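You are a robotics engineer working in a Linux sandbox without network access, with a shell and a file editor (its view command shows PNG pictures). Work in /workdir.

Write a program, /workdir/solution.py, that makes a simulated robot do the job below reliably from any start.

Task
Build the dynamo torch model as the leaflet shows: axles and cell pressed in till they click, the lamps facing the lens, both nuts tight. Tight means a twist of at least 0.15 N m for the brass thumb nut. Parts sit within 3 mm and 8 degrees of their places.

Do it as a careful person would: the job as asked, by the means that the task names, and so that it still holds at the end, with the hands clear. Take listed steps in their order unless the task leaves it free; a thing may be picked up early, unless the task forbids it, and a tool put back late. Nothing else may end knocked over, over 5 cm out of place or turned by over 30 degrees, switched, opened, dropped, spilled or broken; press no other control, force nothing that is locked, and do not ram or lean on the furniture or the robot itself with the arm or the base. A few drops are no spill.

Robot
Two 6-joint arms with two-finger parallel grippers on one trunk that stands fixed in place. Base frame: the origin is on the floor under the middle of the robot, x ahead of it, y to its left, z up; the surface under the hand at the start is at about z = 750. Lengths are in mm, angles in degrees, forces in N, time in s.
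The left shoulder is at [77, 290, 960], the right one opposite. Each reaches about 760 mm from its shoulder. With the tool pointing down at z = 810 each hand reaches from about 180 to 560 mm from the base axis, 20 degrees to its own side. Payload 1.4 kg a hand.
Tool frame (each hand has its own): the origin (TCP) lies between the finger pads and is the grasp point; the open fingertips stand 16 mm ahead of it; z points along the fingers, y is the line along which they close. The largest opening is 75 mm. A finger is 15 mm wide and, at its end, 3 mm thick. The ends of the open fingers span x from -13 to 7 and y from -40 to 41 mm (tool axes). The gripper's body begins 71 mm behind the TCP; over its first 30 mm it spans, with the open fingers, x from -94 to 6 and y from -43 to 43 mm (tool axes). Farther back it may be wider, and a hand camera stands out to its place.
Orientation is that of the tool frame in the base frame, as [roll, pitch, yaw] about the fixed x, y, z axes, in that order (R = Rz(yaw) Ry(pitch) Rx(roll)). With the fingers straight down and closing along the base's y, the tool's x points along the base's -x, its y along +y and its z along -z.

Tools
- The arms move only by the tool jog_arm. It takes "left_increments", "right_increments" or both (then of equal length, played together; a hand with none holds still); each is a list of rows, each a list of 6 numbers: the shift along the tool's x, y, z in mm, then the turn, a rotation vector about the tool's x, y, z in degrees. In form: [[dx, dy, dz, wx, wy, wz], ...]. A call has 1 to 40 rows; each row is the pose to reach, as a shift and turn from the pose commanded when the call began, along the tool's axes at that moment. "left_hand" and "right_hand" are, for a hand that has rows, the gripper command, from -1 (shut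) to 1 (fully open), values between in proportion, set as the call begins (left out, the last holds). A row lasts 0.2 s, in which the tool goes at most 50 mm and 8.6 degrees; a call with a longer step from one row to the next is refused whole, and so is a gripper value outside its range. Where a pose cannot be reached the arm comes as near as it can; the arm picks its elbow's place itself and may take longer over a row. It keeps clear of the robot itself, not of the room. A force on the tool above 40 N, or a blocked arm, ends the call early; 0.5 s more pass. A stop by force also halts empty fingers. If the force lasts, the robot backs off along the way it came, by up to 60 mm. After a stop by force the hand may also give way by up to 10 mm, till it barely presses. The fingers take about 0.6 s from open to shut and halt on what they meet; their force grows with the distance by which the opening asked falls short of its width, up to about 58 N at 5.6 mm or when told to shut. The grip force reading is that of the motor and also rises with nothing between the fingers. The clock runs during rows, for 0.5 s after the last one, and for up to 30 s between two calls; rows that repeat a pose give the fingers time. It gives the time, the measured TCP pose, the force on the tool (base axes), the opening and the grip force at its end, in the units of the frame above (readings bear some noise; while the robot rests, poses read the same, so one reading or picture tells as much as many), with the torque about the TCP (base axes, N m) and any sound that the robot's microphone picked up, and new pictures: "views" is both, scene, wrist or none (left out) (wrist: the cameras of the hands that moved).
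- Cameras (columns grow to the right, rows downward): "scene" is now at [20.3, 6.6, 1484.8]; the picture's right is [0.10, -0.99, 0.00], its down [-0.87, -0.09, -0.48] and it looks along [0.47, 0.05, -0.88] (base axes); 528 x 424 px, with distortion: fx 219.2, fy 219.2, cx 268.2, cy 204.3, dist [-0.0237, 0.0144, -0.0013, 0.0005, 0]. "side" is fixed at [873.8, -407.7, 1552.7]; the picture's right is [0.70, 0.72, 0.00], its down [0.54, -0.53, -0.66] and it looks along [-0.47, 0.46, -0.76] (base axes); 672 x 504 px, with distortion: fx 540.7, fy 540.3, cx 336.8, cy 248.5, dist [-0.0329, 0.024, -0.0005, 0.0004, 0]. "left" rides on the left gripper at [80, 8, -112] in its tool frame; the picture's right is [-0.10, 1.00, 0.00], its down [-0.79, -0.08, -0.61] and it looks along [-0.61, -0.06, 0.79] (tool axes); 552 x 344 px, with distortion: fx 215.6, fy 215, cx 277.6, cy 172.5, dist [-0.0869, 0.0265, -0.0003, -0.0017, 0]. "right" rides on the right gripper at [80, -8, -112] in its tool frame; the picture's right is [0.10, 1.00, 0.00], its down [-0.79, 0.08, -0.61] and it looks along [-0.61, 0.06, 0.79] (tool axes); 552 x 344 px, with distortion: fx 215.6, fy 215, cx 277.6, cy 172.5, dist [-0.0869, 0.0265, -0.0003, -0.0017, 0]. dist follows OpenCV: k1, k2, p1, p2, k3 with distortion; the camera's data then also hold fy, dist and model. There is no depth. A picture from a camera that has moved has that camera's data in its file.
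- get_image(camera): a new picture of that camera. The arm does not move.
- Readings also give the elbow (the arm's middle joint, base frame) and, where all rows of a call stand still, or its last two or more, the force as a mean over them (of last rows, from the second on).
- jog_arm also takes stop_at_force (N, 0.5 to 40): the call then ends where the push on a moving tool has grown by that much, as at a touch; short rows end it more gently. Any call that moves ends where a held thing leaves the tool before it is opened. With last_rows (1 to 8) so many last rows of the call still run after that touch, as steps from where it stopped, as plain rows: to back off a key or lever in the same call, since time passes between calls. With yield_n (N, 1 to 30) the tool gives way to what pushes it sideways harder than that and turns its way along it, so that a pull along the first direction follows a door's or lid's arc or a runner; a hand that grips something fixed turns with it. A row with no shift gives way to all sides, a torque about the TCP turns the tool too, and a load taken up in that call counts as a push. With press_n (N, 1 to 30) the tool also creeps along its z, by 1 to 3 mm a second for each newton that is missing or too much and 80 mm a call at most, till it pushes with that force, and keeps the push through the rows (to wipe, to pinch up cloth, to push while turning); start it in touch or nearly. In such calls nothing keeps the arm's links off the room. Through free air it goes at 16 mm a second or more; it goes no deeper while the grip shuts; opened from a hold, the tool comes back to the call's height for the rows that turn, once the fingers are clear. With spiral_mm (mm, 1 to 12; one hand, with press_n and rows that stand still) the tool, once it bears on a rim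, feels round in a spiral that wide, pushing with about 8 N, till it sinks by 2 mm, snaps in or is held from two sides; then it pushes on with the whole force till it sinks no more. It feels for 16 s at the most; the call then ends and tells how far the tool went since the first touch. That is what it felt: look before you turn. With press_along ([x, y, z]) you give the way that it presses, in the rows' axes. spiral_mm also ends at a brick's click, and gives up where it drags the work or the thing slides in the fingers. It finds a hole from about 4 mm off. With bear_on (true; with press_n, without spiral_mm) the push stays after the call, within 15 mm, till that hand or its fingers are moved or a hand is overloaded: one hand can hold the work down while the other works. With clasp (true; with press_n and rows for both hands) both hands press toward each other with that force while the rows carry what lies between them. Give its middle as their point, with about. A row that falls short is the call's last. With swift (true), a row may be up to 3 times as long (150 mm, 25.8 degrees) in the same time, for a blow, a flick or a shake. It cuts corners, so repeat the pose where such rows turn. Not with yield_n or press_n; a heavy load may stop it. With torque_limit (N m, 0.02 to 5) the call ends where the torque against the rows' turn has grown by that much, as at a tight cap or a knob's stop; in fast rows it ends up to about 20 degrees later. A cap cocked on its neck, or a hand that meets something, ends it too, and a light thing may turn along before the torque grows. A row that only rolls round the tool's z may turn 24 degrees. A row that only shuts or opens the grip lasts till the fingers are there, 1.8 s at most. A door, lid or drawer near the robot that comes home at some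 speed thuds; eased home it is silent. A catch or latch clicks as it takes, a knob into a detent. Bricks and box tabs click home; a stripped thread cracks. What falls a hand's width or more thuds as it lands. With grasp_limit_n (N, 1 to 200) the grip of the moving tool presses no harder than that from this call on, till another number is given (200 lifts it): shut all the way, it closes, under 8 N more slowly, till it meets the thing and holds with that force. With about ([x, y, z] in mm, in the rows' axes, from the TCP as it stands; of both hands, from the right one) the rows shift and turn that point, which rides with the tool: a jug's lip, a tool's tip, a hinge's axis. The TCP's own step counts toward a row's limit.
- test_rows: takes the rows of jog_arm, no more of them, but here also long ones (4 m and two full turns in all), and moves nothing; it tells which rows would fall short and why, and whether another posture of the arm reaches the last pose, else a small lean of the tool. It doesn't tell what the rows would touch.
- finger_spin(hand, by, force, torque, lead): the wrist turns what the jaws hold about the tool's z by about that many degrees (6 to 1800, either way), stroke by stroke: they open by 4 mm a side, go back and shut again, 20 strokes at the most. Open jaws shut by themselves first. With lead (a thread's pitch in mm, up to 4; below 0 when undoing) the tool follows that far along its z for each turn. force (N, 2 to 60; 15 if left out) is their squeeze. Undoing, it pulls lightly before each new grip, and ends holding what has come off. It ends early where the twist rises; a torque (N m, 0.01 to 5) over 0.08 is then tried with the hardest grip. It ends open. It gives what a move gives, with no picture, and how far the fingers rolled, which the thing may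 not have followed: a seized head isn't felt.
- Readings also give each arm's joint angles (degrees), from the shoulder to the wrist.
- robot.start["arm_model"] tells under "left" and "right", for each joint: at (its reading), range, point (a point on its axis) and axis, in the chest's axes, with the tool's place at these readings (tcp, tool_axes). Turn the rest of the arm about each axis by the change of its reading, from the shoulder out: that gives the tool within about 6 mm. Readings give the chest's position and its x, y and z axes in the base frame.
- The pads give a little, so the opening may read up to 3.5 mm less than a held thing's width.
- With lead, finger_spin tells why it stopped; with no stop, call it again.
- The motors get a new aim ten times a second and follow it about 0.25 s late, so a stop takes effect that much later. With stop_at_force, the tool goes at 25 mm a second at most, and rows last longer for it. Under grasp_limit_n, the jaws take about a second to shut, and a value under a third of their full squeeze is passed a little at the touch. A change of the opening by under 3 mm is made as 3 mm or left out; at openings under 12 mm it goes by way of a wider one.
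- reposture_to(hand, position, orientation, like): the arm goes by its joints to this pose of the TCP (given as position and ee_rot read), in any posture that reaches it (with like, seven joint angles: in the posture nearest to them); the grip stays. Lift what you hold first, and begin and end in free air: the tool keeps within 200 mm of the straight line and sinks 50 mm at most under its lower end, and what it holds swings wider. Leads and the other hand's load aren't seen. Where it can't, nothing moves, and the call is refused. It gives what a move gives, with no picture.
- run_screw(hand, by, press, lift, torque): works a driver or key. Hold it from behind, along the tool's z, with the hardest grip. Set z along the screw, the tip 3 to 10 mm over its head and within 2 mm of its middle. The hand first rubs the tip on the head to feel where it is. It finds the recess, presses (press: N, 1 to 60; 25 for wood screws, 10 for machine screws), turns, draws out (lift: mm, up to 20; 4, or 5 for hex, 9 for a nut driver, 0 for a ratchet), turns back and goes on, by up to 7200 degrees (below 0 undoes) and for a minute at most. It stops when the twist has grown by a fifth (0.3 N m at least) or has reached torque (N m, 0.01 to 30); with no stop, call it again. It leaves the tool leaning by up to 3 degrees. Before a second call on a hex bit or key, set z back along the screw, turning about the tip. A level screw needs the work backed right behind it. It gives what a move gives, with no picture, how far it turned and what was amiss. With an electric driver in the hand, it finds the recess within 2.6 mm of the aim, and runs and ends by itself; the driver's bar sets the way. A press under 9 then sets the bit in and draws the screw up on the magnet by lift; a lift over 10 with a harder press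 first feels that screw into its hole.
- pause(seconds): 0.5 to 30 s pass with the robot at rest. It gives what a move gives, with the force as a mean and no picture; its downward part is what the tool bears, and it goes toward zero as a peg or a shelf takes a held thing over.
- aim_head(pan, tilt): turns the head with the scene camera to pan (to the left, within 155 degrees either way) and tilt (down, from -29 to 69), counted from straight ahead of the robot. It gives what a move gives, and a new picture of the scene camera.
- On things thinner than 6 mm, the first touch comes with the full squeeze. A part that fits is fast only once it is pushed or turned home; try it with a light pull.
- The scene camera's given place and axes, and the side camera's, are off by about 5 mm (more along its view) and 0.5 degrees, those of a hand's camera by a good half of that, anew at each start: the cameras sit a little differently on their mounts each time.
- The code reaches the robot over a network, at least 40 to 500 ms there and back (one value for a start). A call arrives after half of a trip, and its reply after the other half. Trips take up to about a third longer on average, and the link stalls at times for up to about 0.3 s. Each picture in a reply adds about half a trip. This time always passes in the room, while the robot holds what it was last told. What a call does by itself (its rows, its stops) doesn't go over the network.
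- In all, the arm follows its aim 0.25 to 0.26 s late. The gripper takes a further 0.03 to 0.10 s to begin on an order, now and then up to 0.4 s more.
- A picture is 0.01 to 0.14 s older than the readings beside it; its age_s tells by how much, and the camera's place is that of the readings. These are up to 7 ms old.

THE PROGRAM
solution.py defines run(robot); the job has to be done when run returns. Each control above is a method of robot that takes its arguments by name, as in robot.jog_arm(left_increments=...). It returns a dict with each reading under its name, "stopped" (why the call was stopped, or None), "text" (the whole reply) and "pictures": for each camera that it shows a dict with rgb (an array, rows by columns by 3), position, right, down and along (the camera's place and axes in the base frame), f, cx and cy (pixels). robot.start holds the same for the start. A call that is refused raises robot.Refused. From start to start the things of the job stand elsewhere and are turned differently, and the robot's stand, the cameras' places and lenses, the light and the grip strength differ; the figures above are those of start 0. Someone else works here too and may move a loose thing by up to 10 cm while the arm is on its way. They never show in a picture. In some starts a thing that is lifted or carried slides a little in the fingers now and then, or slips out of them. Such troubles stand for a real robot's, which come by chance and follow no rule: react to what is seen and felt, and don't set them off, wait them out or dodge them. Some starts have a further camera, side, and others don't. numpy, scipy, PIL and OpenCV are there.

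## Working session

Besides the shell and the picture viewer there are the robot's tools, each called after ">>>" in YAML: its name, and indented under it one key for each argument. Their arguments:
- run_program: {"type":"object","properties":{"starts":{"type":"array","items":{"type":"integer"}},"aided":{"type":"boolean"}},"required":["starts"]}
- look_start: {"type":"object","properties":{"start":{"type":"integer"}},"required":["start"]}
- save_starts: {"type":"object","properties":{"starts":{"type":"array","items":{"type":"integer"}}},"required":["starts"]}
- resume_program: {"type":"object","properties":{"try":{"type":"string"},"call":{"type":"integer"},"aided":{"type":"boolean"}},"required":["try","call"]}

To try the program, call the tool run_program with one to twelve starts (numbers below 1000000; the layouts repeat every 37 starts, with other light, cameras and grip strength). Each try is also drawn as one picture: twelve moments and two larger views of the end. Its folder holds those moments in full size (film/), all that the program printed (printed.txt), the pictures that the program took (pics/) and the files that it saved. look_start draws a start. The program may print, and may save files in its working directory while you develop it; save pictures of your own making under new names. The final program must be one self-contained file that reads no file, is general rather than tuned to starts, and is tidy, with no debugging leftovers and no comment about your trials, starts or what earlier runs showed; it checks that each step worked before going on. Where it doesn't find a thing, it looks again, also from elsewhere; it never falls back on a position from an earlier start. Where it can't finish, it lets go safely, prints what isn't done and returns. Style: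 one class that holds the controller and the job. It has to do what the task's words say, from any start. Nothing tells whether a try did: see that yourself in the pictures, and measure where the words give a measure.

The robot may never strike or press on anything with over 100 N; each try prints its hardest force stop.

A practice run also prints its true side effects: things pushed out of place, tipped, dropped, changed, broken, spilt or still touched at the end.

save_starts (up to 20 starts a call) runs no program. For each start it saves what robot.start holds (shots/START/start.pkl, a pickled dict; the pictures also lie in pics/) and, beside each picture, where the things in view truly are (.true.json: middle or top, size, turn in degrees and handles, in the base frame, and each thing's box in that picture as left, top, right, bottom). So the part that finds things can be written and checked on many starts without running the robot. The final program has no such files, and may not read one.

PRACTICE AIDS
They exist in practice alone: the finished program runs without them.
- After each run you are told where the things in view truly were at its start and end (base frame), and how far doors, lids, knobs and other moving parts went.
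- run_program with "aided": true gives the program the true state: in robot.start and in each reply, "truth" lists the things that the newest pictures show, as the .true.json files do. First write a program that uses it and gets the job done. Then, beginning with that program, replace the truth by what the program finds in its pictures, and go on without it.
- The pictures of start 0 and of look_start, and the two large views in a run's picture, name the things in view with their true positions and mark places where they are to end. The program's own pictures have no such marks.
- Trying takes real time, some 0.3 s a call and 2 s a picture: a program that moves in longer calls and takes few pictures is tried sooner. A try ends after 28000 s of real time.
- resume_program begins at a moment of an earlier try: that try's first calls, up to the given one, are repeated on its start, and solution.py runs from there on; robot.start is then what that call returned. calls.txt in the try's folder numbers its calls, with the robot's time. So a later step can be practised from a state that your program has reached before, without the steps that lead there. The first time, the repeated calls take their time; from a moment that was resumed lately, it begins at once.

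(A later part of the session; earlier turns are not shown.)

```bash
cd /workdir && cat src/i_stock.py src/c_fit.py src/e_find.py
```

```text
    # ------------------------------------------------------------ finding the parts

    def ground(self):
        """The height of what loose parts can lie on."""
        return height_map(placed(BOARD[:1], self.board) + placed(CASE[:2], self.case))

    def around(self, part, reach=90):
        return near(self.solids(part), carry(part.pose, part.kind.middle), part.kind.radius + reach)

    def missing(self, kind=None):
        return [part for part in self.parts if part.pose is None and (kind is None or part.kind is kind)]

    def nearer_hand(self, point):
        """The hand that reaches a point more easily; the other one gets out of its way."""
        hand = min(HANDS, key=lambda h: length(self.arms[h].chain.points[0] - point))
        self.make_way(hand)
        return hand

    def make_way(self, hand):
        """Parks the other arm."""
        for other in HANDS:
            if other != hand and length(gap(self.park_pose(other), self.tool(other))[:3]) > 30:
                self.travel(other, self.park_pose(other))

    def take_stock(self, views):
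        """Finds the missing parts: first those that wait in holders, then the loose ones."""
        for kind, holder in HOLDERS:
            pose = self.board @ holder
            middle = carry(pose, kind.middle)
            if self.missing(kind) and not any(part.pose is not None and length(gap(part.pose, pose)[:2]) < 10
                                              for part in self.parts):
                fit = refine(nearest_views(views, middle, 4), kind, pose, near(self.solids(), middle, kind.radius + 90),
                             (2, 2, 0.3, 1, 1, 1))
                self.note("holder", kind=kind, fit=fit, pose=pose)
                if fit.merit > DOUBTFUL:
                    self.missing(kind)[0].pose = fit.pose
        self.map_room()
        self.locate(views)
        self.map_room()

    def locate(self, views):
        """Looks for the missing parts in the pictures, and takes a closer look at what is in doubt."""
        ground, furniture = self.ground(), self.furniture()
        grid = carry(self.board, make_grid((15, 8), (219, 450), 3))
        grid[..., 2] = height_at(ground, grid)
        strange, colour = evidence(views, self.solids() + furniture + placed([TABLE], self.board), grid)
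        strange *= height_at(height_map(furniture[:-1]), grid) <= TABLE_TOP
        for kind in SEARCH_ORDER:
            for part in self.missing(kind):
                taken = height_map([solid for other in self.parts if other.pose is not None and other.hand is None
                                    for solid in placed(other.kind.shape, other.pose)])
                fits = []
                for place in likely_places(kind, strange * (height_at(taken, grid, 9) <= TABLE_TOP), colour, grid, 6):
                    fits.append(recognise(views, kind, place, self.solids(), ground))
                    if fits[-1].merit > SURE:
                        break
                fits.sort(key=lambda fit: -fit.merit)
                self.note("found", kind=kind, fits=fits)
                for fit in fits[:3]:
                    if 0.2 < fit.merit <= SURE:
                        fit = self.inspect(kind, fit.pose)
                    if fit.merit > DOUBTFUL:
                        self.adopt(part, fit, fit.level and fit.lead > 1)
                        break

    def adopt(self, part, fit, checked):
        part.pose, part.level, part.certain, part.checked = fit.pose, fit.level, fit.lead > 0.7, checked

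    def close_ups(self, hand, kind, pose, around, count, earlier=()):
        """More pictures of a part from close by and from different sides."""
        views, faces = list(earlier), pose[:3, :3] @ kind.marks[0].normal if kind.marks else None
        for _ in range(count):
            for distance in (195, 230, 270, 320):
                view = self.look_at(hand, carry(pose, kind.middle), distance, views, faces, around)
                if view is not None:
                    views.append(view)
                    break
        return views

    def inspect(self, kind, pose, part=None):
        """The fit of a part in close pictures."""
        middle, ground = carry(pose, kind.middle), self.ground()
        around = near(self.solids(part), middle, kind.radius + 90)
        views = self.close_ups(self.nearer_hand(middle), kind, pose, around, 3)
        fit = measure(views, kind, pose, around, ground)
        if fit.merit < SURE:
            place = np.r_[middle[:2], height_at(ground, middle)]
            fit = max(fit, recognise(views, kind, place, around, ground), key=lambda f: f.rank)
        if fit.merit > DOUBTFUL and fit.lead < 1:
            views = self.close_ups(self.nearer_hand(middle), kind, fit.pose, around, 3, views)
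            fit = measure(views, kind, fit.pose, around, ground)
        self.note("inspected", kind=kind, fit=fit, views=views, around=around)
        return fit

    def lose(self, part):
        part.pose, part.last = None, carry(part.pose, part.kind.middle)
        self.map_room()

    def update_stock(self, kind):
        """Makes sure where all parts of a kind are: looks closely, then round the last known place, then everywhere."""
        for wide in (False, True, None):
            for part in self.parts:
                part.inspected = part.kind is kind and part.pose is not None and not part.checked
                if part.inspected:
                    fit = self.inspect(kind, part.pose, part)
                    self.adopt(part, fit, True)
                    if fit.merit < DOUBTFUL:
                        self.lose(part)
            self.map_room()
            lost, views = [part.last for part in self.missing(kind) if part.last is not None], []
            if not self.missing(kind):
                return
            for hand in HANDS if wide else ():
                self.make_way(hand)
                views += self.survey(hand, self.spots(hand))
            for place in lost if wide is False else ():
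                spots = np.vstack([self.spots(hand) for hand in HANDS])
                views += self.survey(self.nearer_hand(place), spots[length((spots - place)[:, :2]) < 125])
            if views:
                self.take_stock(views)
        raise Setback(f"the {kind.name} was not found")

    def move_case(self, pose):
        for part in self.parts:
            if part.step is not None:
                part.pose = pose @ inverse(self.case) @ part.pose
        self.case = pose

    def check_case(self, view, spans=(6, 4, 3, 2, 2)):
        """Corrects the case's pose by one picture."""
        level = flat(*self.case[:2, 3], BOARD_TOP, heading(self.case[:, 0]))
        shape = CASE + [solid for part in self.parts if part.step is not None
                        for solid in rebased(part.kind.shape, inverse(self.case) @ part.pose)]
        fit = fit_shape([view], shape, level, (spans[0], spans[0], 1, 0.2, 0.2, 2), placed(BOARD, self.board), spans)
        self.note("case", fit=fit, view=view, shape=shape, change=gap(fit.pose, self.case))
        self.case_lost = fit.share < 0.35
        if self.case_lost:
            raise Setback("the case is no longer where it was")
        self.move_case(fit.pose)

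    def find_case_again(self):
        """Finds the case with the head camera, and then more exactly with a hand's."""
        self.map_room()
        for hand in HANDS:
            self.travel(hand, self.park_pose(hand))
        pose = self.overview()[0]
        self.move_case(pose @ flat(0, 0, 0, 180) @ frame((0, -24.8, 0)) if pose[:3, 0] @ self.case[:3, 0] < 0 else pose)
        self.map_room()
        middle = carry(self.case, FLOOR * Z)
        view = self.look_at(self.nearer_hand(middle), middle, 290)
        if view is None:
            raise Setback("the case is out of sight")
        self.check_case(view, (12, 8, 6, 4, 3, 2, 2))
        self.map_room()



# ---------------------------------------------------------------- fitting shapes to pictures

def shade(solids, which, normal):
    """The colours that hit surfaces should show; NaN where that can't be told, as on bright metal."""
    table = np.array([COLOURS[solid.colour] for solid, _ in solids] + [COLOURS["table"]], float)
    upward = np.where(which < 0, 1.0, np.clip(normal[:, 2], 0, 1))
    return table[which] * (0.5 + 0.5 * upward)[:, None]


def find_edges(view, shape, pose, around=(), most=500):
    """The edge points of a shape that should show in a view, with the colour step expected across each."""
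    eye, own = view.pose[:3, 3], placed(shape, pose)
    found = [outline_points(solid, place, eye) for solid, place in own]
    points, tangents = np.vstack([f[0] for f in found]), np.vstack([f[1] for f in found])
    pixels = project(view, points)
    run = project(view, points + tangents) - pixels
    keep = np.flatnonzero(in_sight(view, pixels, 4) & (length(run) > 0.15))
    keep = keep[::max(1, len(keep) // (2 * most))]
    points, tangents, pixels, run = points[keep], tangents[keep], pixels[keep], run[keep]
    across = unit(run)[:, ::-1] * (1, -1)
    solids = own + list(around) + view.solids
    rays = rays_of(view, np.vstack([pixels - 0.8 * across, pixels, pixels + 0.8 * across]))
    reach, which, normal = cast(solids, eye, rays)
    colours = shade(solids, which, normal).reshape(3, -1, 3)
    reach, which = reach.reshape(3, -1), which.reshape(3, -1)
    distance = length(points - eye)
    mine = (which >= 0) & (which < len(own))
    covered = (reach[1] < distance - 0.8) | (~mine & (reach < distance - 4)).any(0)
    step = colours[2] - colours[0]
    unknown = np.isnan(step).any(1)
    strength = np.where(unknown, 0.3, length(np.nan_to_num(step)) / (length(np.nan_to_num(colours).sum(0)) / 3 + 30))
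    normal = normal.reshape(3, -1, 3)
    crease = (which[0] != which[2]) | ((normal[0] * normal[2]).sum(1) < 0.7)
    mirrored = (np.isnan(colours[..., 0]) & (normal[..., 2] < 0.5))[::2].any(0) & (mine[0] != mine[2])
    keep = ~covered & (strength > 0.12) & (mine[0] | mine[2]) & crease
    return Record(view=view, points=carry(inverse(pose), points[keep]), tangents=tangents[keep] @ pose[:3, :3],
                  step=unit(np.nan_to_num(step[keep])), unknown=unknown[keep],
                  weight=(np.minimum(length(run), 1.5) * np.where(mirrored, 0.4, 1))[keep])


def measure_edges(edges, pose, span):
    """For each edge point: its normal in the picture, and the contrast along it from -span to span pixels."""
    view, points = edges.view, carry(pose, edges.points)
    pixels = project(view, points)
    along = unit(project(view, points + edges.tangents @ pose[:3, :3].T) - pixels)
    across = along[:, ::-1] * (1, -1)
    offsets = np.arange(-2 * span - 2, 2 * span + 3) / 2
    line = pixels[:, None] + across[:, None] * offsets[:, None]
    profile = sum(sample(view, line + k * along[:, None]) for k in (-1, 0, 1)) / 3
    step = profile[:, 4:] + profile[:, 3:-1] - profile[:, 1:-3] - profile[:, :-4]
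    level = length(profile[:, 2:-2].mean(1))[:, None] + 60
    contrast = np.where(edges.unknown[:, None], length(step), (step * edges.step[:, None]).sum(2)) / (2 * level)
    return points, across, contrast * in_sight(view, line[:, 2:-2], 1)


def edge_offsets(contrast, span):
    """The likeliest edge in each contrast profile: its offset in pixels and how clear it is (0 to 1)."""
    offsets = np.arange(-2 * span + 1, 2 * span) / 2
    middle = contrast[:, 1:-1]
    peak = (middle >= contrast[:, :-2]) & (middle > contrast[:, 2:])
    merit = np.where(peak, np.minimum(middle, 0.1 + 0.4 * middle), 0) * np.exp(-(offsets / span) ** 2)
    best, rows = merit.argmax(1), np.arange(len(contrast))
    a, b, c = (contrast[rows, best + k] for k in range(3))
    shift = np.clip(0.25 * (a - c) / np.minimum(a - 2 * b + c, -1e-6), -0.25, 0.25)
    return offsets[best] + shift, np.clip((b - 0.02) / 0.08, 0, 1) * (merit[rows, best] > 0)


def pixel_jacobian(view, points, across, pivot):
    """How far the points move along their normals in the picture for a nudge about the pivot."""
    pixels = project(view, points)
    shift = np.stack([((project(view, points + 0.1 * axis) - pixels) * across).sum(1) * 10 for axis in (X, Y, Z)], 1)
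    return np.c_[shift, np.radians(np.cross(points - pivot, shift))]


def fit_shape(views, shape, pose, spread, around=(), spans=(6, 4, 3, 2, 2), home=None):
    """Moves a shape till its edges lie on those of the pictures.

    spread is how far it may be from home, as six standard deviations or as a covariance of the nudge.
    The result holds the pose, the share of edges that were found, and that share in the weakest direction.
    """
    home = pose if home is None else home
    spread = np.asarray(spread, float)
    prior = np.linalg.inv(spread) if spread.ndim == 2 else np.diag(spread ** -2.0)
    result = Record(pose=pose, share=0.0, weakest=0.0, count=0)
    edge_sets, drift = [], np.inf
    for span in spans:
        if drift > 1.5:
            edge_sets, drift = [find_edges(view, shape, pose, around) for view in views], 0.0
            edge_sets = [edges for edges in edge_sets if len(edges.points) > 3]
            if not edge_sets:
                return result
        rows, misses, clear, weights = [], [], [], []
        for edges in edge_sets:
            points, across, contrast = measure_edges(edges, pose, span)
            miss, clarity = edge_offsets(contrast, span)
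            rows.append(pixel_jacobian(edges.view, points, across, pose[:3, 3]))
            misses.append(miss)
            clear.append(clarity)
            weights.append(edges.weight)
        rows, misses, clear, weights = np.vstack(rows), *map(np.concatenate, (misses, clear, weights))
        step, pull = np.zeros(6), prior @ gap(home, pose)
        for scale in np.geomspace(span, max(0.6, span / 4), 6):
            weight = weights * clear / (1 + ((misses - rows @ step) / scale) ** 2) ** 2
            information = (rows * weight[:, None]).T @ rows
            step = np.linalg.solve(information + prior, rows.T @ (weight * misses) + pull)
        pose = nudge(pose, step)
        drift += np.abs(rows @ step).max()
        found = weights * clear * np.exp(-((misses - rows @ step) / 1.2) ** 2)
        share, shifts = found.sum() / weights.sum(), rows[:, :3]
        shown, due = ((shifts.T * w) @ shifts + 0.03 * w @ length(shifts) ** 2 * np.eye(3) for w in (found, weights))
        result = Record(pose=pose, share=share, weakest=np.linalg.eigvals(np.linalg.solve(due, shown)).real.min(),
                        count=found.sum())
    return result


# ---------------------------------------------------------------- finding things

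def make_grid(middle, reach, cell):
    """Points of a level grid round a middle, as rows along x and columns along y."""
    x, y = (m + np.arange(-r, r + cell / 2, cell) for m, r in zip(middle[:2], reach))
    return np.stack(np.broadcast_arrays(x[:, None], y[None], 0.0), -1)


def scan(views, shape, pose, offsets, around, span):
    """How well a shape's edges would match the pictures at each offset from a pose (0 to 1)."""
    total, weight = np.zeros(len(offsets)), 1e-6
    for view in views:
        edges = find_edges(view, shape, pose, around, 25)
        if len(edges.points) < 4:
            continue
        points = carry(pose, edges.points)
        run = project(view, points + edges.tangents @ pose[:3, :3].T) - project(view, points)
        across, pixels = span * unit(run)[:, ::-1] * (1, -1), project(view, points + offsets[:, None])
        ahead, behind = sample(view, pixels + across), sample(view, pixels - across)
        step = np.where(edges.unknown, 0.7 * length(ahead - behind), ((ahead - behind) * edges.step).sum(-1))
        contrast = np.clip(step / (length(ahead + behind) / 2 + 60) / 0.2, -0.5, 1)
        total += (contrast * in_sight(view, pixels)) @ edges.weight
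        weight += edges.weight.sum()
    return total / weight


def find_oblong(evidence, grid, halves, yaws):
    """The level pose of the oblong that has most evidence along the inside of its rim and least along the outside."""
    cell = grid[1, 0, 0] - grid[0, 0, 0]
    window, guesses = make_grid((0, 0), [cell * (length(halves) // cell + 6)] * 2, cell), []
    for yaw in yaws:
        beyond = (np.abs(window @ turn(Z * yaw))[..., :2] - halves).max(-1)
        band = (-np.clip(beyond / cell, -1, 1) * (np.abs(beyond) < 28)).astype(np.float32)
        score = cv2.filter2D(evidence.astype(np.float32), -1, band, borderType=cv2.BORDER_CONSTANT)
        guesses.append((score.max(), *grid.reshape(-1, 3)[score.argmax(), :2], yaw))
    _, x, y, yaw = max(guesses)
    return flat(x, y, BOARD_TOP, yaw)


def find_case(views, around, spread):
    """The best fit of the case anywhere in the pictures, found by its blue tray."""
    grid, blue = make_grid((420, 80), (360, 600), 6) + Z * (BOARD_TOP + FLOOR), 0
    for view in views:
        pixels = project(view, grid)
        red, _, bluish = np.moveaxis(sample(view, pixels), -1, 0)
        blue += in_sight(view, pixels) * np.where(bluish > 1.45 * red + 6, 1, -0.3)
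    tray = find_oblong(blue, grid, (146, 55), np.arange(0, 180, 4.0))
    poses = [tray @ flat(0, 0, 0, half) @ frame((0, -12.4, 0)) for half in (0, 180)]
    return max((fit_shape(views, CASE, pose, spread, around, (14, 10, 8, 6, 4, 3, 2, 2)) for pose in poses),
               key=lambda fit: fit.share)


def find_board(view, around):
    """The best fit of the wooden board on the white table."""
    grid = make_grid((420, 80), (330, 660), 6) + Z * BOARD_TOP
    pixels = project(view, grid)
    colours = sample(view, pixels) + 1
    warmth = np.log(colours[..., 0] / colours[..., 2])
    bright = in_sight(view, pixels) & (colours[..., 0] > 0.6 * np.percentile(colours[..., 0], 80))
    wooden = np.clip((warmth - np.percentile(warmth[bright], 20) - 0.12) / 0.08, -1, 1)
    pose = find_oblong(wooden * bright, grid, (170, 378), np.arange(-20, 21, 2.0)) @ frame((-7, 0, 0))
    return fit_shape([view], BOARD, pose, (5, 5, 0.01, 0.01, 0.01, 1), around, (3, 2, 2))
```

```bash
cd /workdir && cat src/h_robot.py
```

```text
# ---------------------------------------------------------------- the controller and the job

ON_LEVEL = (10, 10, 0.01, 0.01, 0.01, 3)
SURE, DOUBTFUL = 0.8, 0.45
UP_WAY, SIDE_WAYS, ROUND_WAY = np.array([(0, 0, 1, 0, 0, 0), (1, 1, 0, 1, 1, 1), (0, 0, 0, 0, 0, 1)], float)
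GUESSES = np.random.default_rng(1).normal(size=(900, 6)) * np.linspace(0.5, 1.8, 900)[:, None] * (1, 1, 1, 1, 1, 0.6)
HUB_POSTURE = np.array([0.0, 5.0, 100.0, 60.0, 90.0, 0.0])
STIFFNESS = np.radians([80, 80, 80, 10, 10, 10])
ROWS_PER_DEGREE = np.array([0.3, 0.3, 0.2, 0.125, 0.125, 0.125])
TIGHT_TWIST, AIMED_TWIST = 0.22, 0.33


class Setback(Exception):
    """A step did not work out; it may be tried again."""


class TorchBuilder:
    """Calibrates both arms on the case, finds the parts and fits them in the leaflet's order."""

    def __init__(self, robot):
        self.robot, self.reply = robot, robot.start
        self.arms = {hand: self.make_arm(hand) for hand in HANDS}
        self.case = self.board = self.maps = self.sky = None
        self.clicked, self.case_lost, self.setbacks, self.dice = False, False, 0, np.random.default_rng(0)
        self.steps, self.parts = [make_step(*entry) for entry in LEAFLET], []

    def make_arm(self, hand):
        read = self.read(hand)
        return Record(chain=make_chain(self.robot.start, hand), errors=USUAL_ERRORS, slack=0.0, part=None,
                      lead=np.zeros(6), idle=np.zeros(6),
                      mount=inverse(read) @ make_view(self.robot.start["pictures"][hand]).pose,
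                      side=1 if hand == "left" else -1, doubt=45.0, gain=np.ones(3, np.float32))

    # ------------------------------------------------------------ readings

    def read(self, hand):
        axes = Rotation.from_euler("xyz", self.reply[hand + "_ee_rot"], degrees=True).as_matrix()
        return frame(self.reply[hand + "_position"], axes)

    def angles(self, hand):
        return backward(self.arms[hand].chain, self.read(hand))

    def tool(self, hand):
        """The tool's true pose."""
        arm = self.arms[hand]
        return true_tool(arm.chain, arm.errors, self.angles(hand), arm.slack)

    def opening(self, hand):
        return self.reply[hand + "_gripper_width"]

    def look(self, hand):
        """A new picture of a wrist camera, with its true pose."""
        arm = self.arms[hand]
        self.reply = {**self.reply, **self.robot.get_image(camera=hand)}
        view, tool = make_view(self.reply["pictures"][hand]), self.tool(hand)
        view.pose, view.gain = tool @ nudge(arm.mount, arm.errors[MOUNT]), arm.gain
        view.hidden = hand_mask(view, tool, self.opening(hand) + 3 * (arm.part is not None))
        view.solids = [] if arm.part is None else placed(arm.part.kind.shape, tool @ arm.part.grip)
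        return view

    # ------------------------------------------------------------ the room

    def solids(self, without=None):
        """All that is known to be on the table."""
        found = placed(BOARD, self.board) + placed(CASE, self.case)
        for part in self.parts:
            if part is not without and part.pose is not None and part.hand is None:
                found += placed(part.kind.shape, part.pose)
        return found

    def furniture(self):
        foot = foot_of(np.mean([arm.errors for arm in self.arms.values()], 0))
        return placed(CLUTTER, self.board) + placed([STAND], foot)

    def map_room(self, without=None):
        """Maps the height of things, and how high the hands must travel: what is missing could stand anywhere."""
        solids = self.solids(without) + self.furniture() + placed(COLUMNS, np.eye(4))
        unknown = placed([BLANKET] * bool(self.missing() or self.case_lost), shifted(self.board, 40 * self.case_lost * Z))
        self.maps, self.sky = height_map(solids), height_map(solids + unknown)
        tall = cv2.dilate((self.maps[0] > 10000).astype(np.uint8), np.ones((23, 23), np.uint8))
        self.maps[0][tall > 0] = 15000

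    # ------------------------------------------------------------ moving

    def send(self, hand, path, **options):
        """One call that turns the motors' aims by as much as it takes from the present angles through a path.

        What the motors fall short by adds to the lead of their aims, which a stop takes away.
        """
        arm, before = self.arms[hand], self.angles(hand)
        aims = forward(arm.chain, np.vstack([before, path]) + arm.lead)[0]
        steps = inverse(aims[0]) @ aims[1:]
        rows = np.c_[steps[:, :3, 3], turn_of(steps)]
        self.reply = self.robot.jog_arm(**{hand + "_increments": rows.round(3).tolist()}, **options)
        text, after, swings = self.reply["text"], self.angles(hand), np.array(path)[:, 0]
        self.clicked |= "snap" in text or "click" in text
        arm.lead = (arm.lead + path[-1] - after) * (not self.reply["stopped"] and "out of reach" not in text)
        for swing in np.diff(np.r_[before[0], swings[np.abs(swings - swings[-1]) > 0.5], after[0]]):
            arm.slack = np.clip(arm.slack + swing / USUAL_ERRORS[PLAY], -1, 1)
        part = arm.part
        if part is not None and self.opening(hand) < part.width - 4:
            part.pose, part.hand, part.last, arm.part = None, None, self.tool(hand)[:3, 3], None
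            raise Setback(f"the {part.kind.name} slipped out of the fingers")
        if self.reply["stopped"] and "torque_limit" not in options:
            raise Setback(f"the {hand} arm was stopped: {self.reply['stopped']}")

    def follow(self, hand, path, stride=30.0, **options):
        """Moves through a dense path of motor angles, in rows of even length."""
        chain, path = self.arms[hand].chain, np.vstack([self.angles(hand), path])
        poses = forward(chain, path)[0]
        turns = length(turn_of(poses[1:, :3, :3] @ poses[:-1, :3, :3].transpose(0, 2, 1)))
        far = np.cumsum(np.maximum(length(np.diff(poses[:, :3, 3], axis=0)) / stride, turns / 7.5))
        marks = np.linspace(0, far[-1], int(far[-1]) + 2)[1:]
        aims = np.stack([np.interp(marks, np.r_[0, far], column) for column in path.T], 1)
        for rows in np.array_split(aims, 1 + len(aims) // 39):
            self.send(hand, [*rows, rows[-1]], **options)
            if self.reply["stopped"]:
                break
            if length(gap(forward(chain, rows[-1])[0], self.read(hand))[:3]) > 18:
                raise Setback(f"the {hand} arm fell short")

    def set_jaws(self, hand, opening):
        self.send(hand, [self.angles(hand)], **{hand + "_hand": float(np.clip(opening / 37.5 - 1, -1, 1))})

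    def motors_for(self, hand, poses):
        """The motor angles for true poses close by."""
        arm = self.arms[hand]
        here = motor_angles(arm.chain, arm.errors, self.tool(hand))
        return self.angles(hand) + motor_angles(arm.chain, arm.errors, np.array(poses)) - here

    def glide(self, hand, goal, stride=10.0, **options):
        """Goes straight to a true pose close by."""
        start = self.tool(hand)
        path = [nudge(start, share * gap(goal, start)) for share in np.linspace(0, 1, 7)[1:]]
        self.follow(hand, self.motors_for(hand, path), stride, **options)

    def load_points(self, hand):
        part = self.arms[hand].part
        return () if part is None else carry(part.grip, part.kind.points)

    def route(self, hand, goal):
        """A path of motor angles to a true pose that rises just enough to clear everything, if there is one."""
        arm, start, groups = self.arms[hand], self.tool(hand), hand_points(self.opening(hand), self.load_points(hand))

        def headroom(angles):
            return clearance(self.sky, arm.chain, true_tool(arm.chain, arm.errors, angles), groups, ROOMY) - arm.doubt

        def exits(pose):
            """The ways straight up from a pose that end in free room, or else the highest one."""
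            poses = shifted(pose, np.arange(0, 200, 5.0)[:, None] * Z)
            reachable = np.cumprod(np.r_[True, joint_room(arm.chain, arm.errors, poses[1:]) > 0.5]).sum()
            angles = motor_angles(arm.chain, arm.errors, poses[:reachable])
            room = headroom(angles)
            free = np.flatnonzero(room > 7)[::4]
            return [(angles[:k + 1], room[k]) for k in (free if len(free) else [room.argmax()])]

        def line(*corners):
            return np.vstack([np.linspace(a, b, 2 + int(np.abs(b - a).max() / 1.5)) for a, b in zip(corners, corners[1:])])

        pairs = sorted(((up, down) for up in exits(start) for down in exits(goal)), key=lambda p: len(p[0][0]) + len(p[1][0]))
        for detour in (False, True):
            for (up, first), (down, last) in pairs:
                hubs = [np.r_[end[-1][0], HUB_POSTURE[1:]] for end in (up, down)]
                for between in ([(hubs[0] + hubs[1]) / 2], hubs) if detour else ([],):
                    across = line(up[-1], *between, down[-1])
                    climb = np.arange(len(across)) / (2 + self.setbacks)
                    needed = np.minimum(first + climb, max(last, -5 - arm.doubt) + climb[::-1])
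                    if (headroom(across) > np.minimum(needed, 7) - 2).all():
                        return np.vstack([up, across, down[::-1]])

    def travel(self, hand, goal):
        """Goes to a true pose, over everything on the table."""
        path = self.route(hand, goal)
        if path is None:
            raise Setback(f"no free way for the {hand} arm")
        self.follow(hand, path)
        self.arms[hand].idle = self.arms[hand].lead

    def visit(self, hand, poses):
        """Goes to the first of some poses that has a free way to it; returns its index."""
        for index, pose in enumerate(poses[:12]):
            path = self.route(hand, pose)
            if path is not None:
                self.follow(hand, path)
                return index

    def rise(self, hand, height, up=Z):
        """Goes straight up, as far as the joints allow."""
        arm = self.arms[hand]
        poses = shifted(self.tool(hand), np.linspace(0, height, 9)[1:, None] * up)
        reachable = np.cumprod(joint_room(arm.chain, arm.errors, poses) > 0.5).sum()
        self.glide(hand, poses[max(reachable - 1, 0)])

    def turn_motors(self, hand, *changes, rows=1):
        """Turns the motors by small angles in one call; what the tool bears on keeps it from getting there."""
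        path = [self.angles(hand)]
        for change in changes:
            count = max(rows, 1 + int(np.abs(change) @ ROWS_PER_DEGREE))
            path += list(path[-1] + np.outer(np.arange(1, count + 1) / count, change))
        self.send(hand, path[1:])

    def change_for(self, hand, step):
        return self.motors_for(hand, [nudge(self.tool(hand), step)])[0] - self.angles(hand)

    def ease(self, hand, lift=0.0):
        """Takes back the commands that the tool could not follow, so that it bears on nothing; then lifts it."""
        arm = self.arms[hand]
        self.turn_motors(hand, -arm.lead, self.change_for(hand, lift * UP_WAY))
        arm.idle = np.zeros(6)

    def settle(self, hand, goal, aside=0.8, upward=1.0, tries=9):
        """Corrects the soft arm's aim till the fingertips, and what they hold, rest where they should."""
        points = np.vstack([hand_points(30)[0], np.reshape(self.load_points(hand), (-1, 3))])
        for count in range(tries):
            miss = carry(goal, points) - carry(self.tool(hand), points)
            landed = self.reply[hand + "_wrist_force"][2] > 6 and miss[:, 2].mean() < 0
            if landed and miss[:, 2].mean() < -4:
                raise Setback(f"the {hand} hand has landed on something")
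            if landed or length(miss / (aside, aside, upward)).max() < 1.2 + count / 8:
                break
            self.turn_motors(hand, self.change_for(hand, gap(goal, self.tool(hand))))
        self.note("settle", miss=gap(goal, self.tool(hand)), count=count)

    def park_pose(self, hand):
        side = self.arms[hand].side
        return frame((290, 500 * side, 1000), turn(Z * 40 * side) @ DOWN)

    def viewpoints(self, hand, target, distance):
        """Free and reachable tool poses from which the wrist camera sees a point ahead of the fingers."""
        arm = self.arms[hand]
        slants = (11, 21) if arm.part is None else (2, 10)
        yaw, pitch, roll, slant = (values.ravel() for values in np.meshgrid(
            np.arange(-120, 121, 15), np.arange(-25, 51, 12.5), (-30, -15, 0, 15, 30), slants))
        axes = spin(Z, yaw + heading(target - arm.chain.points[0])) @ spin(Y, -pitch) @ spin(X, roll) @ DOWN
        poses = frames(target - (axes @ (arm.mount[:3, 3] + distance * spin(Y, -slant) @ Z)[..., None])[..., 0], axes)
        poses = poses[joint_room(arm.chain, arm.errors, poses) > 5]
        groups = hand_points(self.opening(hand), self.load_points(hand))
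        return poses[clearance(self.sky, arm.chain, poses, groups, ROOMY) > 8 + arm.doubt]

    # ------------------------------------------------------------ getting to know the scene

    def overview(self):
        """Finds the case and the board with the head camera."""
        for pan, tilt in ((10, 62), (25, 55), (-10, 55)):
            view = make_view(self.robot.aim_head(pan=pan, tilt=tilt)["pictures"]["scene"])
            case = find_case([view], (), ON_LEVEL)
            board = find_board(view, placed(CASE, case.pose) + placed([STAND], np.eye(4)))
            self.note("overview", view=view, case=case, board=board)
            if min(case.share, board.share) > 0.25:
                return case.pose, board.pose
        raise Setback("the case was not found")

    def calibrate(self, hand):
        """Learns an arm's errors from pictures of the case, taken in postures that differ as much as they can."""
        arm, sightings, visited = self.arms[hand], [], []
        for number in range(14):
            target = carry(self.case, ((0, -70, 70)[number % 3], 10, FLOOR))
            poses = self.viewpoints(hand, target, (310, 270, 230)[min(number // 3, 2)])
            eyes = unit(poses[:, :3] @ arm.mount[:, 3] - target)
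            poses = poses[eyes[:, 2] > (0.85 if number < 2 else 0.65)]
            angles = motor_angles(arm.chain, arm.errors, poses)
            if visited:
                novelty = length((angles[:, None] - visited) * (1.5, 1.5, 1.5, 1, 1.3, 0.5)).min(1)
                merit = np.minimum(novelty, 25 + 10 * number) - 0.05 * length(angles - visited[-1])
            else:
                merit = -poses[:, 2, 2]
            self.visit(hand, poses[np.argsort(-merit)])
            visited.append(self.angles(hand))
            view, around, spread = self.look(hand), placed(BOARD[:1], self.board), (15, 15, 15, 4, 4, 4)
            fit = fit_shape([view], CASE, self.case, spread, around, (10, 8, 6, 4, 3, 2, 2))
            if fit.share < 0.6:
                fit = max(fit, find_case([view], around, spread), key=lambda f: f.share)
            self.note("calibrate", view=view, fit=fit)
            if fit.share > 0.5:
                sightings.append(Record(angles=visited[-1], slack=arm.slack, seen=inverse(view.pose) @ fit.pose,
                                        place=self.case, view=view))
                arm.errors = fit_errors(arm.chain, arm.errors, arm.mount, sightings)
                arm.doubt = max(0, 40 - 8 * len(sightings))
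        self.note("calibrated", hand=hand, sightings=sightings)
        if len(sightings) < 9 or np.median(length(sighting_misses(arm.chain, arm.errors, arm.mount, sightings))) > 1.5:
            raise Setback(f"the {hand} arm could not be calibrated")
        views = [sighting.view for sighting in sightings]
        for view, sighting in zip(views, sightings):
            tool = true_tool(arm.chain, arm.errors, sighting.angles, sighting.slack)
            view.pose = tool @ nudge(arm.mount, arm.errors[MOUNT])
        arm.gain = board_gain(views, self.board, self.case)
        for view in views:
            view.gain = arm.gain
        return views

    def look_at(self, hand, target, distance, earlier=(), faces=None, around=()):
        """A picture of a point, from a direction that adds to the earlier pictures and shows one of the faces."""
        arm = self.arms[hand]
        poses = self.viewpoints(hand, target, distance)
        eyes = poses[:, :3] @ arm.mount[:, 3]
        free = ~blocked(*self.furniture()[-1], eyes, target[None], 12)[:, 0]
        if not free.any():
            return None
        poses, sights = poses[free], unit(eyes[free] - target)
        moves = np.abs(motor_angles(arm.chain, arm.errors, poses) - self.angles(hand)).max(1)
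        merit = -0.5 * np.abs(np.degrees(np.arccos(sights[:, 2])) - 35) - 0.1 * moves
        merit -= 40 * np.isfinite(cast(around, target, sights)[0])
        if earlier:
            known = unit(np.array([view.pose[:3, 3] for view in earlier]) - target)
            merit += np.minimum(np.degrees(np.arccos(np.clip(sights @ known.T, -1, 1))).min(1), 50)
        if faces is not None:
            merit += 60 * np.minimum(np.abs(sights @ faces), 0.7)
        merit += self.dice.normal(size=len(merit)) * min(self.setbacks, 3) * 3
        return None if self.visit(hand, poses[np.argsort(-merit)]) is None else self.look(hand)

    def survey(self, hand, spots):
        """Pictures that show each of the spots from several directions, as far as the arm can."""
        arm, views, targets = self.arms[hand], [self.look(hand)], []
        for spot in spots:
            if not targets or length(np.array(targets) - spot).min() > 100:
                targets.append(spot)
        poses = np.vstack([self.viewpoints(hand, target, 250)[::2] for target in targets])
        angles, cameras = motor_angles(arm.chain, arm.errors, poses), poses @ arm.mount
        sights = spots - cameras[:, None, :3, 3]
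        local, lens = sights @ cameras[:, :3, :3], Record(**{**vars(views[0]), "pose": np.eye(4)})
        worth = (in_sight(lens, project(lens, local), 25) & (unit(local)[..., 2] > 0.72) & (unit(sights)[..., 2] < -0.65)
                 & ~blocked(*self.furniture()[-1], cameras[:, :3, 3], spots, 8)) * np.minimum(270 / length(sights), 1) ** 3
        need, sights = np.where(worth.sum(0) > 0, 3.0, 0), unit(sights)
        while len(poses) and len(views) < 20:
            gain = np.minimum(worth, need) @ need
            effort = 1 + np.abs(angles - self.angles(hand)).max(1) / 200 + self.dice.random(len(gain)) * self.setbacks / 4
            order = np.argsort(-gain / effort)
            reached = self.visit(hand, poses[order]) if gain[order[0]] > 2 + len(spots) / 30 else None
            if reached is None:
                break
            best = order[reached]
            views.append(self.look(hand))
            need = np.maximum(need - worth[best], 0)
            worth = worth * np.where(worth[best] > 0.3, np.minimum(length(sights - sights[best]) / 0.5, 1), 1)
        return views

    def spots(self, hand):
        """Places where a part could lie, on a hand's side of the table."""
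        grid = carry(self.board, make_grid((15, 8), (210, 437), 35).reshape(-1, 3))
        grid = grid[(carry(inverse(self.board), grid)[:, 1] * self.arms[hand].side > -20)]
        return np.c_[grid[:, :2], height_at(self.ground(), grid) + 8]

    def get_bearings(self):
        """Calibrates both arms while the case stands still, and returns pictures of the whole board."""
        for hand, arm in self.arms.items():
            self.follow(hand, np.linspace(self.angles(hand), backward(arm.chain, self.park_pose(hand)), 40))
        self.case, self.board = self.overview()
        self.parts = [Record(kind=step.kind, pose=None, last=None, step=None, hand=None, grip=None, way=None,
                             width=0.0, checked=True, inspected=False, level=True, certain=True, failures=0,
                             stations=[]) for step in self.steps]
        self.map_room()
        views = []
        for hand in HANDS:
            views += self.calibrate(hand) + self.survey(hand, self.spots(hand))
            self.travel(hand, self.park_pose(hand))
        if length(gap(self.overview()[0], self.case)) > 2:
            raise Setback("the case was moved")
        self.board = fit_shape(views[::2], BOARD, self.board, ON_LEVEL, placed(CASE, self.case)).pose
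        return views
```

```bash
cd /workdir && cat src/g_parts.py && cat t101.py
```

```text
# ---------------------------------------------------------------- finding parts

LEVELS = (5, 11, 19, 33)
GROUNDS = (TABLE, BOARD[0], CASE[0], CASE[1])


def tint(colours):
    """A colour's hue and saturation, whatever its brightness."""
    logs = np.log(np.asarray(colours, np.float32) + 15)
    return logs[..., ::2] - logs[..., 1:2]


def board_gain(views, board, case):
    """The gains that make a camera show the board in its standard colour."""
    grid = carry(board, make_grid((0, 0), (150, 360), 8))
    bare = (np.abs(carry(inverse(case), grid)[..., :2]) > (170, 95)).any(-1)
    seen = []
    for view in views:
        pixels = project(view, grid)
        shown = in_sight(view, pixels) & bare
        if shown.sum() > 50:
            seen.append(np.percentile(sample(view, pixels)[shown] / view.gain, 75, axis=0))
    return (COLOURS["board"] / np.median(seen, axis=0)).astype(np.float32)


def strangeness(view, solids):
    """At every other pixel: how unlike the bare ground it is (0 to 1), or NaN where a known thing covers it."""
    rows, columns = view.rgb.shape[:2]
    pixels = np.stack(np.meshgrid(np.arange(0.5, columns, 2), np.arange(0.5, rows, 2)), -1)
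    _, which, normal = cast(solids, view.pose[:3, 3], rays_of(view, pixels.reshape(-1, 2)))
    ground = np.array([COLOURS[solid.colour] for solid, _ in solids], np.float32)[which]
    bare = (normal[:, 2] > 0.9) & np.array([any(solid is g for g in GROUNDS) for solid, _ in solids])[which]
    ground, bare = ground.reshape(pixels.shape[:2] + (3,)), bare.reshape(pixels.shape[:2])
    colours = sample(view, pixels)
    light = np.log((colours.sum(-1) + 30) / (ground.sum(-1) + 30))
    grain = cv2.morphologyEx(light, cv2.MORPH_GRADIENT, np.ones((3, 3), np.uint8))
    hue = length(tint(colours) - tint(ground)) - np.maximum(0.08, 0.4 * length(tint(ground)))
    strange = np.maximum.reduce([hue / 0.12, (-light - 0.6) / 0.5, np.minimum((grain - 0.08) / 0.2, 0.8)])
    bare = cv2.erode((bare & in_sight(view, pixels, 0)).astype(np.uint8), np.ones((3, 3), np.uint8)) > 0
    return np.where(bare, np.clip(strange, 0, 1), np.nan).astype(np.float32)


def evidence(views, solids, grid):
    """For points at several levels over a grid: how much all pictures agree on a thing there, and its colour."""
    points = np.concatenate([grid + Z * level for level in LEVELS])
    total, seen, colour = 0, 0.3, 0
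    for view in views:
        pixels = project(view, points)
        strange = cv2.remap(strangeness(view, solids), (pixels / 2 - 0.25).astype(np.float32), None, cv2.INTER_NEAREST,
                            borderValue=np.nan)
        weight = np.isfinite(strange) * np.minimum(280 / length(points - view.pose[:3, 3]), 1) ** 3
        strange = weight * np.nan_to_num(strange)
        total, seen, colour = total + strange, seen + weight, colour + strange[..., None] * sample(view, pixels)
    shape = (len(LEVELS),) + grid.shape[:2]
    return (total / seen).reshape(shape), (colour / (total[..., None] + 1e-6)).reshape(shape + (3,))


def likeness(colours, name):
    """How much colours are like a named one (0 to 1)."""
    wanted = np.array(COLOURS["silver" if name == "steel" else name], np.float32)
    vivid = length(tint(wanted))
    hue = length(tint(colours) - tint(wanted)) / (0.15 + 0.35 * vivid + 0.1 * (name == "black"))
    light = np.log((colours.sum(-1) + 60) / (wanted.sum() + 60)) / (0.4 if name == "black" else 0.8)
    return np.exp(-(hue ** 2 + (np.maximum(light, 0) if name == "black" else light) ** 2) / 2)


def likely_places(kind, strange, colour, grid, count):
    """The places on a grid that look most like a kind of part; long streaks are edges and shadows."""
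    cell = length(grid[1, 0, :2] - grid[0, 0, :2])
    merit = (strange ** 2 * likeness(colour, kind.colour)).max(0).astype(np.float32)
    streak, smooth = int((2 * kind.radius + 25) / cell), cv2.GaussianBlur(merit, None, 0.8)
    merit = smooth - np.maximum(*(cv2.morphologyEx(smooth, cv2.MORPH_OPEN, np.ones(size, np.uint8))
                                  for size in ((1, streak), (streak, 1))))
    merit = cv2.GaussianBlur(merit, None, min(0.4 * kind.radius, 0.5 * kind.radius ** 0.8 + 2) / cell)
    places = []
    for _ in range(count):
        best = np.unravel_index(merit.argmax(), merit.shape)
        if merit[best] > 0.004:
            places.append(grid[best])
        merit[length(grid[..., :2] - grid[best][:2]) < 0.7 * kind.radius + 10] = 0
    return places


def settled(kind, axes, middles, ground):
    """The poses in which a part with these axes touches the ground, with its middle over each place."""
    offsets = (kind.points - kind.middle) @ axes.T
    points = middles[:, None] * (1, 1, 0) + offsets
    lift = (height_at(ground, points) - points[..., 2]).max(1)
    return frames(middles * (1, 1, 0) + lift[:, None] * Z - axes @ kind.middle, axes)


def attitudes(kind, place, ground):
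    """The ways in which a part could rest at a place: flat, or leaning from the edge of what it lies on."""
    ring = np.c_[arc(0.8 * kind.radius, 0, 345, 24), np.zeros(24)]
    slope = height_at(ground, place + ring) @ ring / length(ring).sum()
    leans = [np.eye(3)]
    if 0.6 < length(slope) < 6 and kind.radius < 50:
        leans += [turn(np.cross(unit(slope), Z) * angle) for angle in (18, 34)]
    for axes in kind.attitudes:
        period = 180 if len(kind.twins + kind.lookalikes) > 2 else 360
        for yaw in [0] if kind.round and abs(axes[2, 2]) > 0.9 else np.arange(0, period, 15 if kind.radius < 50 else 7.5):
            for lean in leans[:3 if kind.round and abs(axes[2, 2]) > 0.9 else 2]:
                yield lean @ turn(Z * yaw) @ axes


def colour_match(views, kind, pose, around):
    """How much the pictures show a part's own colours where it should be (0 to 1)."""
    own, match, count = placed(kind.shape, pose), 0.0, 1e-6
    points = carry(pose, kind.middle + (kind.points - kind.middle) * 0.85)[::1 + len(kind.points) // 80]
    for view in views:
        eye, pixels = view.pose[:3, 3], project(view, points)
        which = cast(own + list(around) + view.solids, eye, unit(points - eye))[1]
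        colours = sample(view, pixels[None])[0]
        for number, (solid, _) in enumerate(own):
            shown = (which == number) & in_sight(view, pixels)
            match += 0.7 * shown.sum() if solid.colour == "steel" else likeness(colours[shown], solid.colour).sum()
            count += shown.sum()
    return match / count


def tooth_match(views, kind, pose):
    """How clearly the pictures show a pinion's smooth face and the teeth along its axis (-1 to 1)."""
    ring, radius = np.c_[arc(1, 0, 355, 72), np.zeros(72)], kind.holds[0].width / 2
    rings = np.array([r * ring + share * kind.height * Z for r, share in ((7, 0), (7, 1), (radius, 0.3), (radius, 0.7))])
    rough, smooth = 0.3, 0.3
    for view in views:
        pixels, eye = project(view, carry(pose, rings)), unit(carry(inverse(pose), view.pose[:3, 3]) - kind.middle)
        light = np.log(sample(view, pixels).sum(-1) + 45)
        round_about, side = np.abs(light - np.roll(light, 2, 1)), (ring @ eye > 0.3) & in_sight(view, pixels[2:]).all(0)
        rough += round_about[2:, side].sum() / 2
        smooth += np.abs(light[2] - light[3])[side].sum()
        if abs(eye[2]) > 0.4 and in_sight(view, pixels[:2]).all():
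            face = round_about[int(eye[2] > 0)]
            rough, smooth = rough + 0.04 * len(face) * abs(eye[2]), smooth + face.sum() * abs(eye[2])
    return (rough - smooth) / (rough + smooth)


def patch_match(views, kind, pose, around):
    """How well a part's silhouette covers the patch of its colour in the pictures, and no more (0 to 1)."""
    def vividness(colours):
        wanted, board = tint(COLOURS[kind.colour]), tint(COLOURS["board"])
        return np.clip(np.nan_to_num(tint(colours) - board) @ (wanted - board) / length(wanted - board) ** 2 * 2.5 - 0.6, 0, 1)

    own, both, either = placed(kind.shape, pose), 0.0, 1e-6
    patch = kind.radius * make_grid((0, 0), (1.4, 1.4), 0.11).reshape(-1, 3)
    for view in views:
        solids = own + list(around) + view.solids
        eye, points = view.pose[:3, 3], carry(pose, kind.middle) + patch @ view.pose[:3, :3].T
        pixels, (reach, which, _) = project(view, points), cast(solids, eye, unit(points - eye))
        plain = vividness([COLOURS[solid.colour] for solid, _ in solids] + [COLOURS["table"]])[which] < 0.1
        inside, coloured = (which >= 0) & (which < len(own)), vividness(sample(view, pixels[None])[0])
        shown = in_sight(view, pixels) & (inside | plain & (reach > length(points - eye) - kind.radius))
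        both, either = both + coloured[shown & inside].sum(), either + np.maximum(coloured, inside)[shown].sum()
    return both / either


def nearest_views(views, point, count):
    """The closest pictures of a point, from directions that differ."""
    around = point + 18 * np.array([X, -X, Y, -Y])
    left = [view for view in views if in_sight(view, project(view, around)).sum() >= 3
            and angle_between(point - view.pose[:3, 3], view.pose[:3, 2]) < 48
            and not blocked(STAND, np.eye(4), view.pose[None, :3, 3], point[None], 3).any()]
    chosen = []
    while left and len(chosen) < count:
        def merit(view):
            sight = view.pose[:3, 3] - point
            return 3 * min([angle_between(sight, v.pose[:3, 3] - point) for v in chosen] + [30]) - length(sight)
        chosen.append(left.pop(int(np.argmax([merit(view) for view in left]))))
    return chosen


def near(solids, point, reach):
    """The solids that come within reach of a point."""
    def distance(solid, pose):
        local = carry(inverse(pose), point)
        return length(local - np.clip(local, solid.low, solid.high))

    return [item for item in solids if distance(*item) < reach]


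def mark_evidence(views, kind, pose, around):
    """How surely the pictures show a part's marks where they should be (above 0), or their absence (below 0)."""
    total = 0.0
    for view in views:
        eye = view.pose[:3, 3]
        for mark in kind.marks:
            points = carry(pose, mark.points)
            sight, pixels = points - eye, project(view, points)
            facing = -unit(sight.mean(0)) @ pose[:3, :3] @ mark.normal
            if facing < 0.25 or not in_sight(view, pixels).all():
                continue
            if (cast(around, eye, unit(sight))[0] < length(sight) - 1).mean() < 0.1:
                contrast = np.sqrt((np.abs(mark.weights @ np.log(sample(view, pixels[None])[0] + 15)) ** 2).mean())
                weight = min(1, 2.5 * (facing - 0.2)) * min(1, 240 / length(sight[0])) ** 3
                total += weight * np.clip(1.5 * (contrast / mark.contrast - 1), -1, 1)
    return total


def refine(views, kind, pose, around, spread=(4, 4, 2, 8, 8, 10), spans=(4, 3, 2, 2)):
    """Fits a part to the pictures and rates the fit; good pictures of the right part give a merit of about 1."""
    middle = frame(kind.middle)
    fit = fit_shape(views, rebased(kind.shape, inverse(middle)), pose @ middle, spread, around, spans)
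    if kind.round:
        fit.pose = fit.pose @ flat(0, 0, 0, turn_of(inverse(fit.pose) @ pose)[2])
    fit.pose = fit.pose @ inverse(middle)
    match = colour_match(views, kind, fit.pose, around)
    fit.merit = (fit.share + 2 * fit.weakest) / 2.8 / kind.clarity * min(1, match / 0.55)
    fit.merit *= min(1, fit.count / (10 + 10 * min(len(views), 3)))
    if kind.toothed:
        fit.merit *= min(0.9 + 0.9 * tooth_match(views, kind, fit.pose), 1.15)
    return fit


def rested(kind, pose, ground):
    """The pose in which a part would lie flat on the ground, if it is near to one."""
    up, middle = pose[2, :3], carry(pose, kind.middle)
    ups = np.array([side * axes[2] for axes in kind.attitudes for side in (1, -1)[:len(kind.twins + kind.lookalikes) - 1]])
    if kind.round:
        ups = np.c_[length(ups[:, :2])[:, None] * unit(up[:2]), ups[:, 2]]
    tilts = np.cross(ups @ pose[:3, :3].T, Z)
    best = np.argmax(ups @ up)
    level = settled(kind, turn(unit(tilts[best]) * angle_between(ups[best], up)) @ pose[:3, :3], middle[None], ground)[0]
    floating = carry(level, kind.points)[:, 2].min() - height_at(ground, middle) > 1
    if angle_between(ups[best], up) < 14 and abs(carry(level, kind.middle)[2] - middle[2]) < 4.5 and not floating:
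        return level


def measure(views, kind, pose, around, ground):
    """The fit of a part, lying flat if the pictures allow it, and the way round that its marks show.

    Its rank tells it from other fits to the same pictures.
    """
    fit = refine(views, kind, pose, around, spans=(4, 3, 2, 2) if kind.radius < 50 else (6, 4, 3, 2, 2))
    level = rested(kind, fit.pose, ground)
    flat_fit = level is not None and refine(views, kind, level, around, (3, 3, 0.4, 0.01, 0.01, 8), (3, 2, 2))
    if flat_fit and (flat_fit.merit > 0.78 * fit.merit or length(gap(level, fit.pose)[3:]) < 3):
        fit = flat_fit
    fit.level, points = fit is flat_fit, carry(fit.pose, kind.points)
    sunk = (height_at(ground, points) - points[:, 2]).mean(where=points[:, 2] < points[:, 2].min() + 2)
    fit.merit *= np.clip(1.4 - sunk / 5, 0.4, 1)
    propped = not fit.level and np.ptp(height_at(ground, points)) < 1
    fit.rank = fit.merit + (3 * patch_match(views, kind, fit.pose, around) - 0.2 * propped if kind.stubby else 0)
    ways = sorted(((mark_evidence(views, kind, fit.pose @ other, around) + 0.2 * (fit.pose @ other)[2, 2], k)
                   for k, other in enumerate(kind.lookalikes)), reverse=True)
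    fit.pose, fit.lead = fit.pose @ kind.lookalikes[ways[0][1]], ways[0][0] - ways[1][0] if kind.marks else np.inf
    return fit


def recognise(views, kind, place, solids, ground):
    """The best fit of a part that rests near a place."""
    views, around = nearest_views(views, place + 10 * Z, 3), near(solids, place, kind.radius + 90)
    middles, guesses = place + make_grid((0, 0), [7 + 0.4 * kind.radius] * 2, 2 + kind.radius / 25).reshape(-1, 3), []
    for axes in attitudes(kind, place, ground):
        poses = settled(kind, axes, middles, ground)
        pose = poses[len(poses) // 2]
        scores = scan(views, kind.shape, pose, poses[:, :3, 3] - pose[:3, 3], around, 1.2 + kind.radius / 25)
        pose = poses[scores.argmax()]
        guesses.append((pose, scores.max() + (0.4 * tooth_match(views, kind, pose) if kind.toothed else 0),
                        4 * patch_match(views, kind, pose, around) if kind.stubby else 0))
    poses, edges, patches = map(np.array, zip(*guesses))
    best = np.union1d(np.argsort(-edges - patches)[:4], np.argsort(-edges)[:2])
    return max((measure(views, kind, pose, around, ground) for pose in poses[best]), key=lambda fit: fit.rank)
exec(open('/workdir/ds.py').read())
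kind=WHITE_PINION; D=_U(open('wp.pkl','rb')).load()
shade0=shade
def shade1(solids,which,normal):
    c=shade0(solids,which,normal); white=np.array([s.colour=='white' for s,_ in solids]+[False])[which]
    c[white&(normal[:,2]<LIM)]=np.nan; return c
LIM=float(sys.argv[1]); shade=shade1
for e,V,around,g,T in D:
    if e.merit>.66 and e.tilt<45: continue
    views=[fat(v) for v in V]; ground={0:g}; place=np.r_[e.centre[:2],height_at(ground,e.centre)]
    f=recognise(views,kind,place,around,ground); m=carry(f.pose,kind.middle)
    print(e.run[2:].replace('_start','/'),e.n,'T%d'%T[1] if T else 'F','m%.2f t%.0f'%(f.merit,np.degrees(np.arccos(f.pose[2,2]))),'e%.1f'%length((m-T[0])[:2]) if T else '','p%.2f k%.2f'%(patch_match(views,kind,f.pose,around),tooth_match(views,kind,f.pose)))
```

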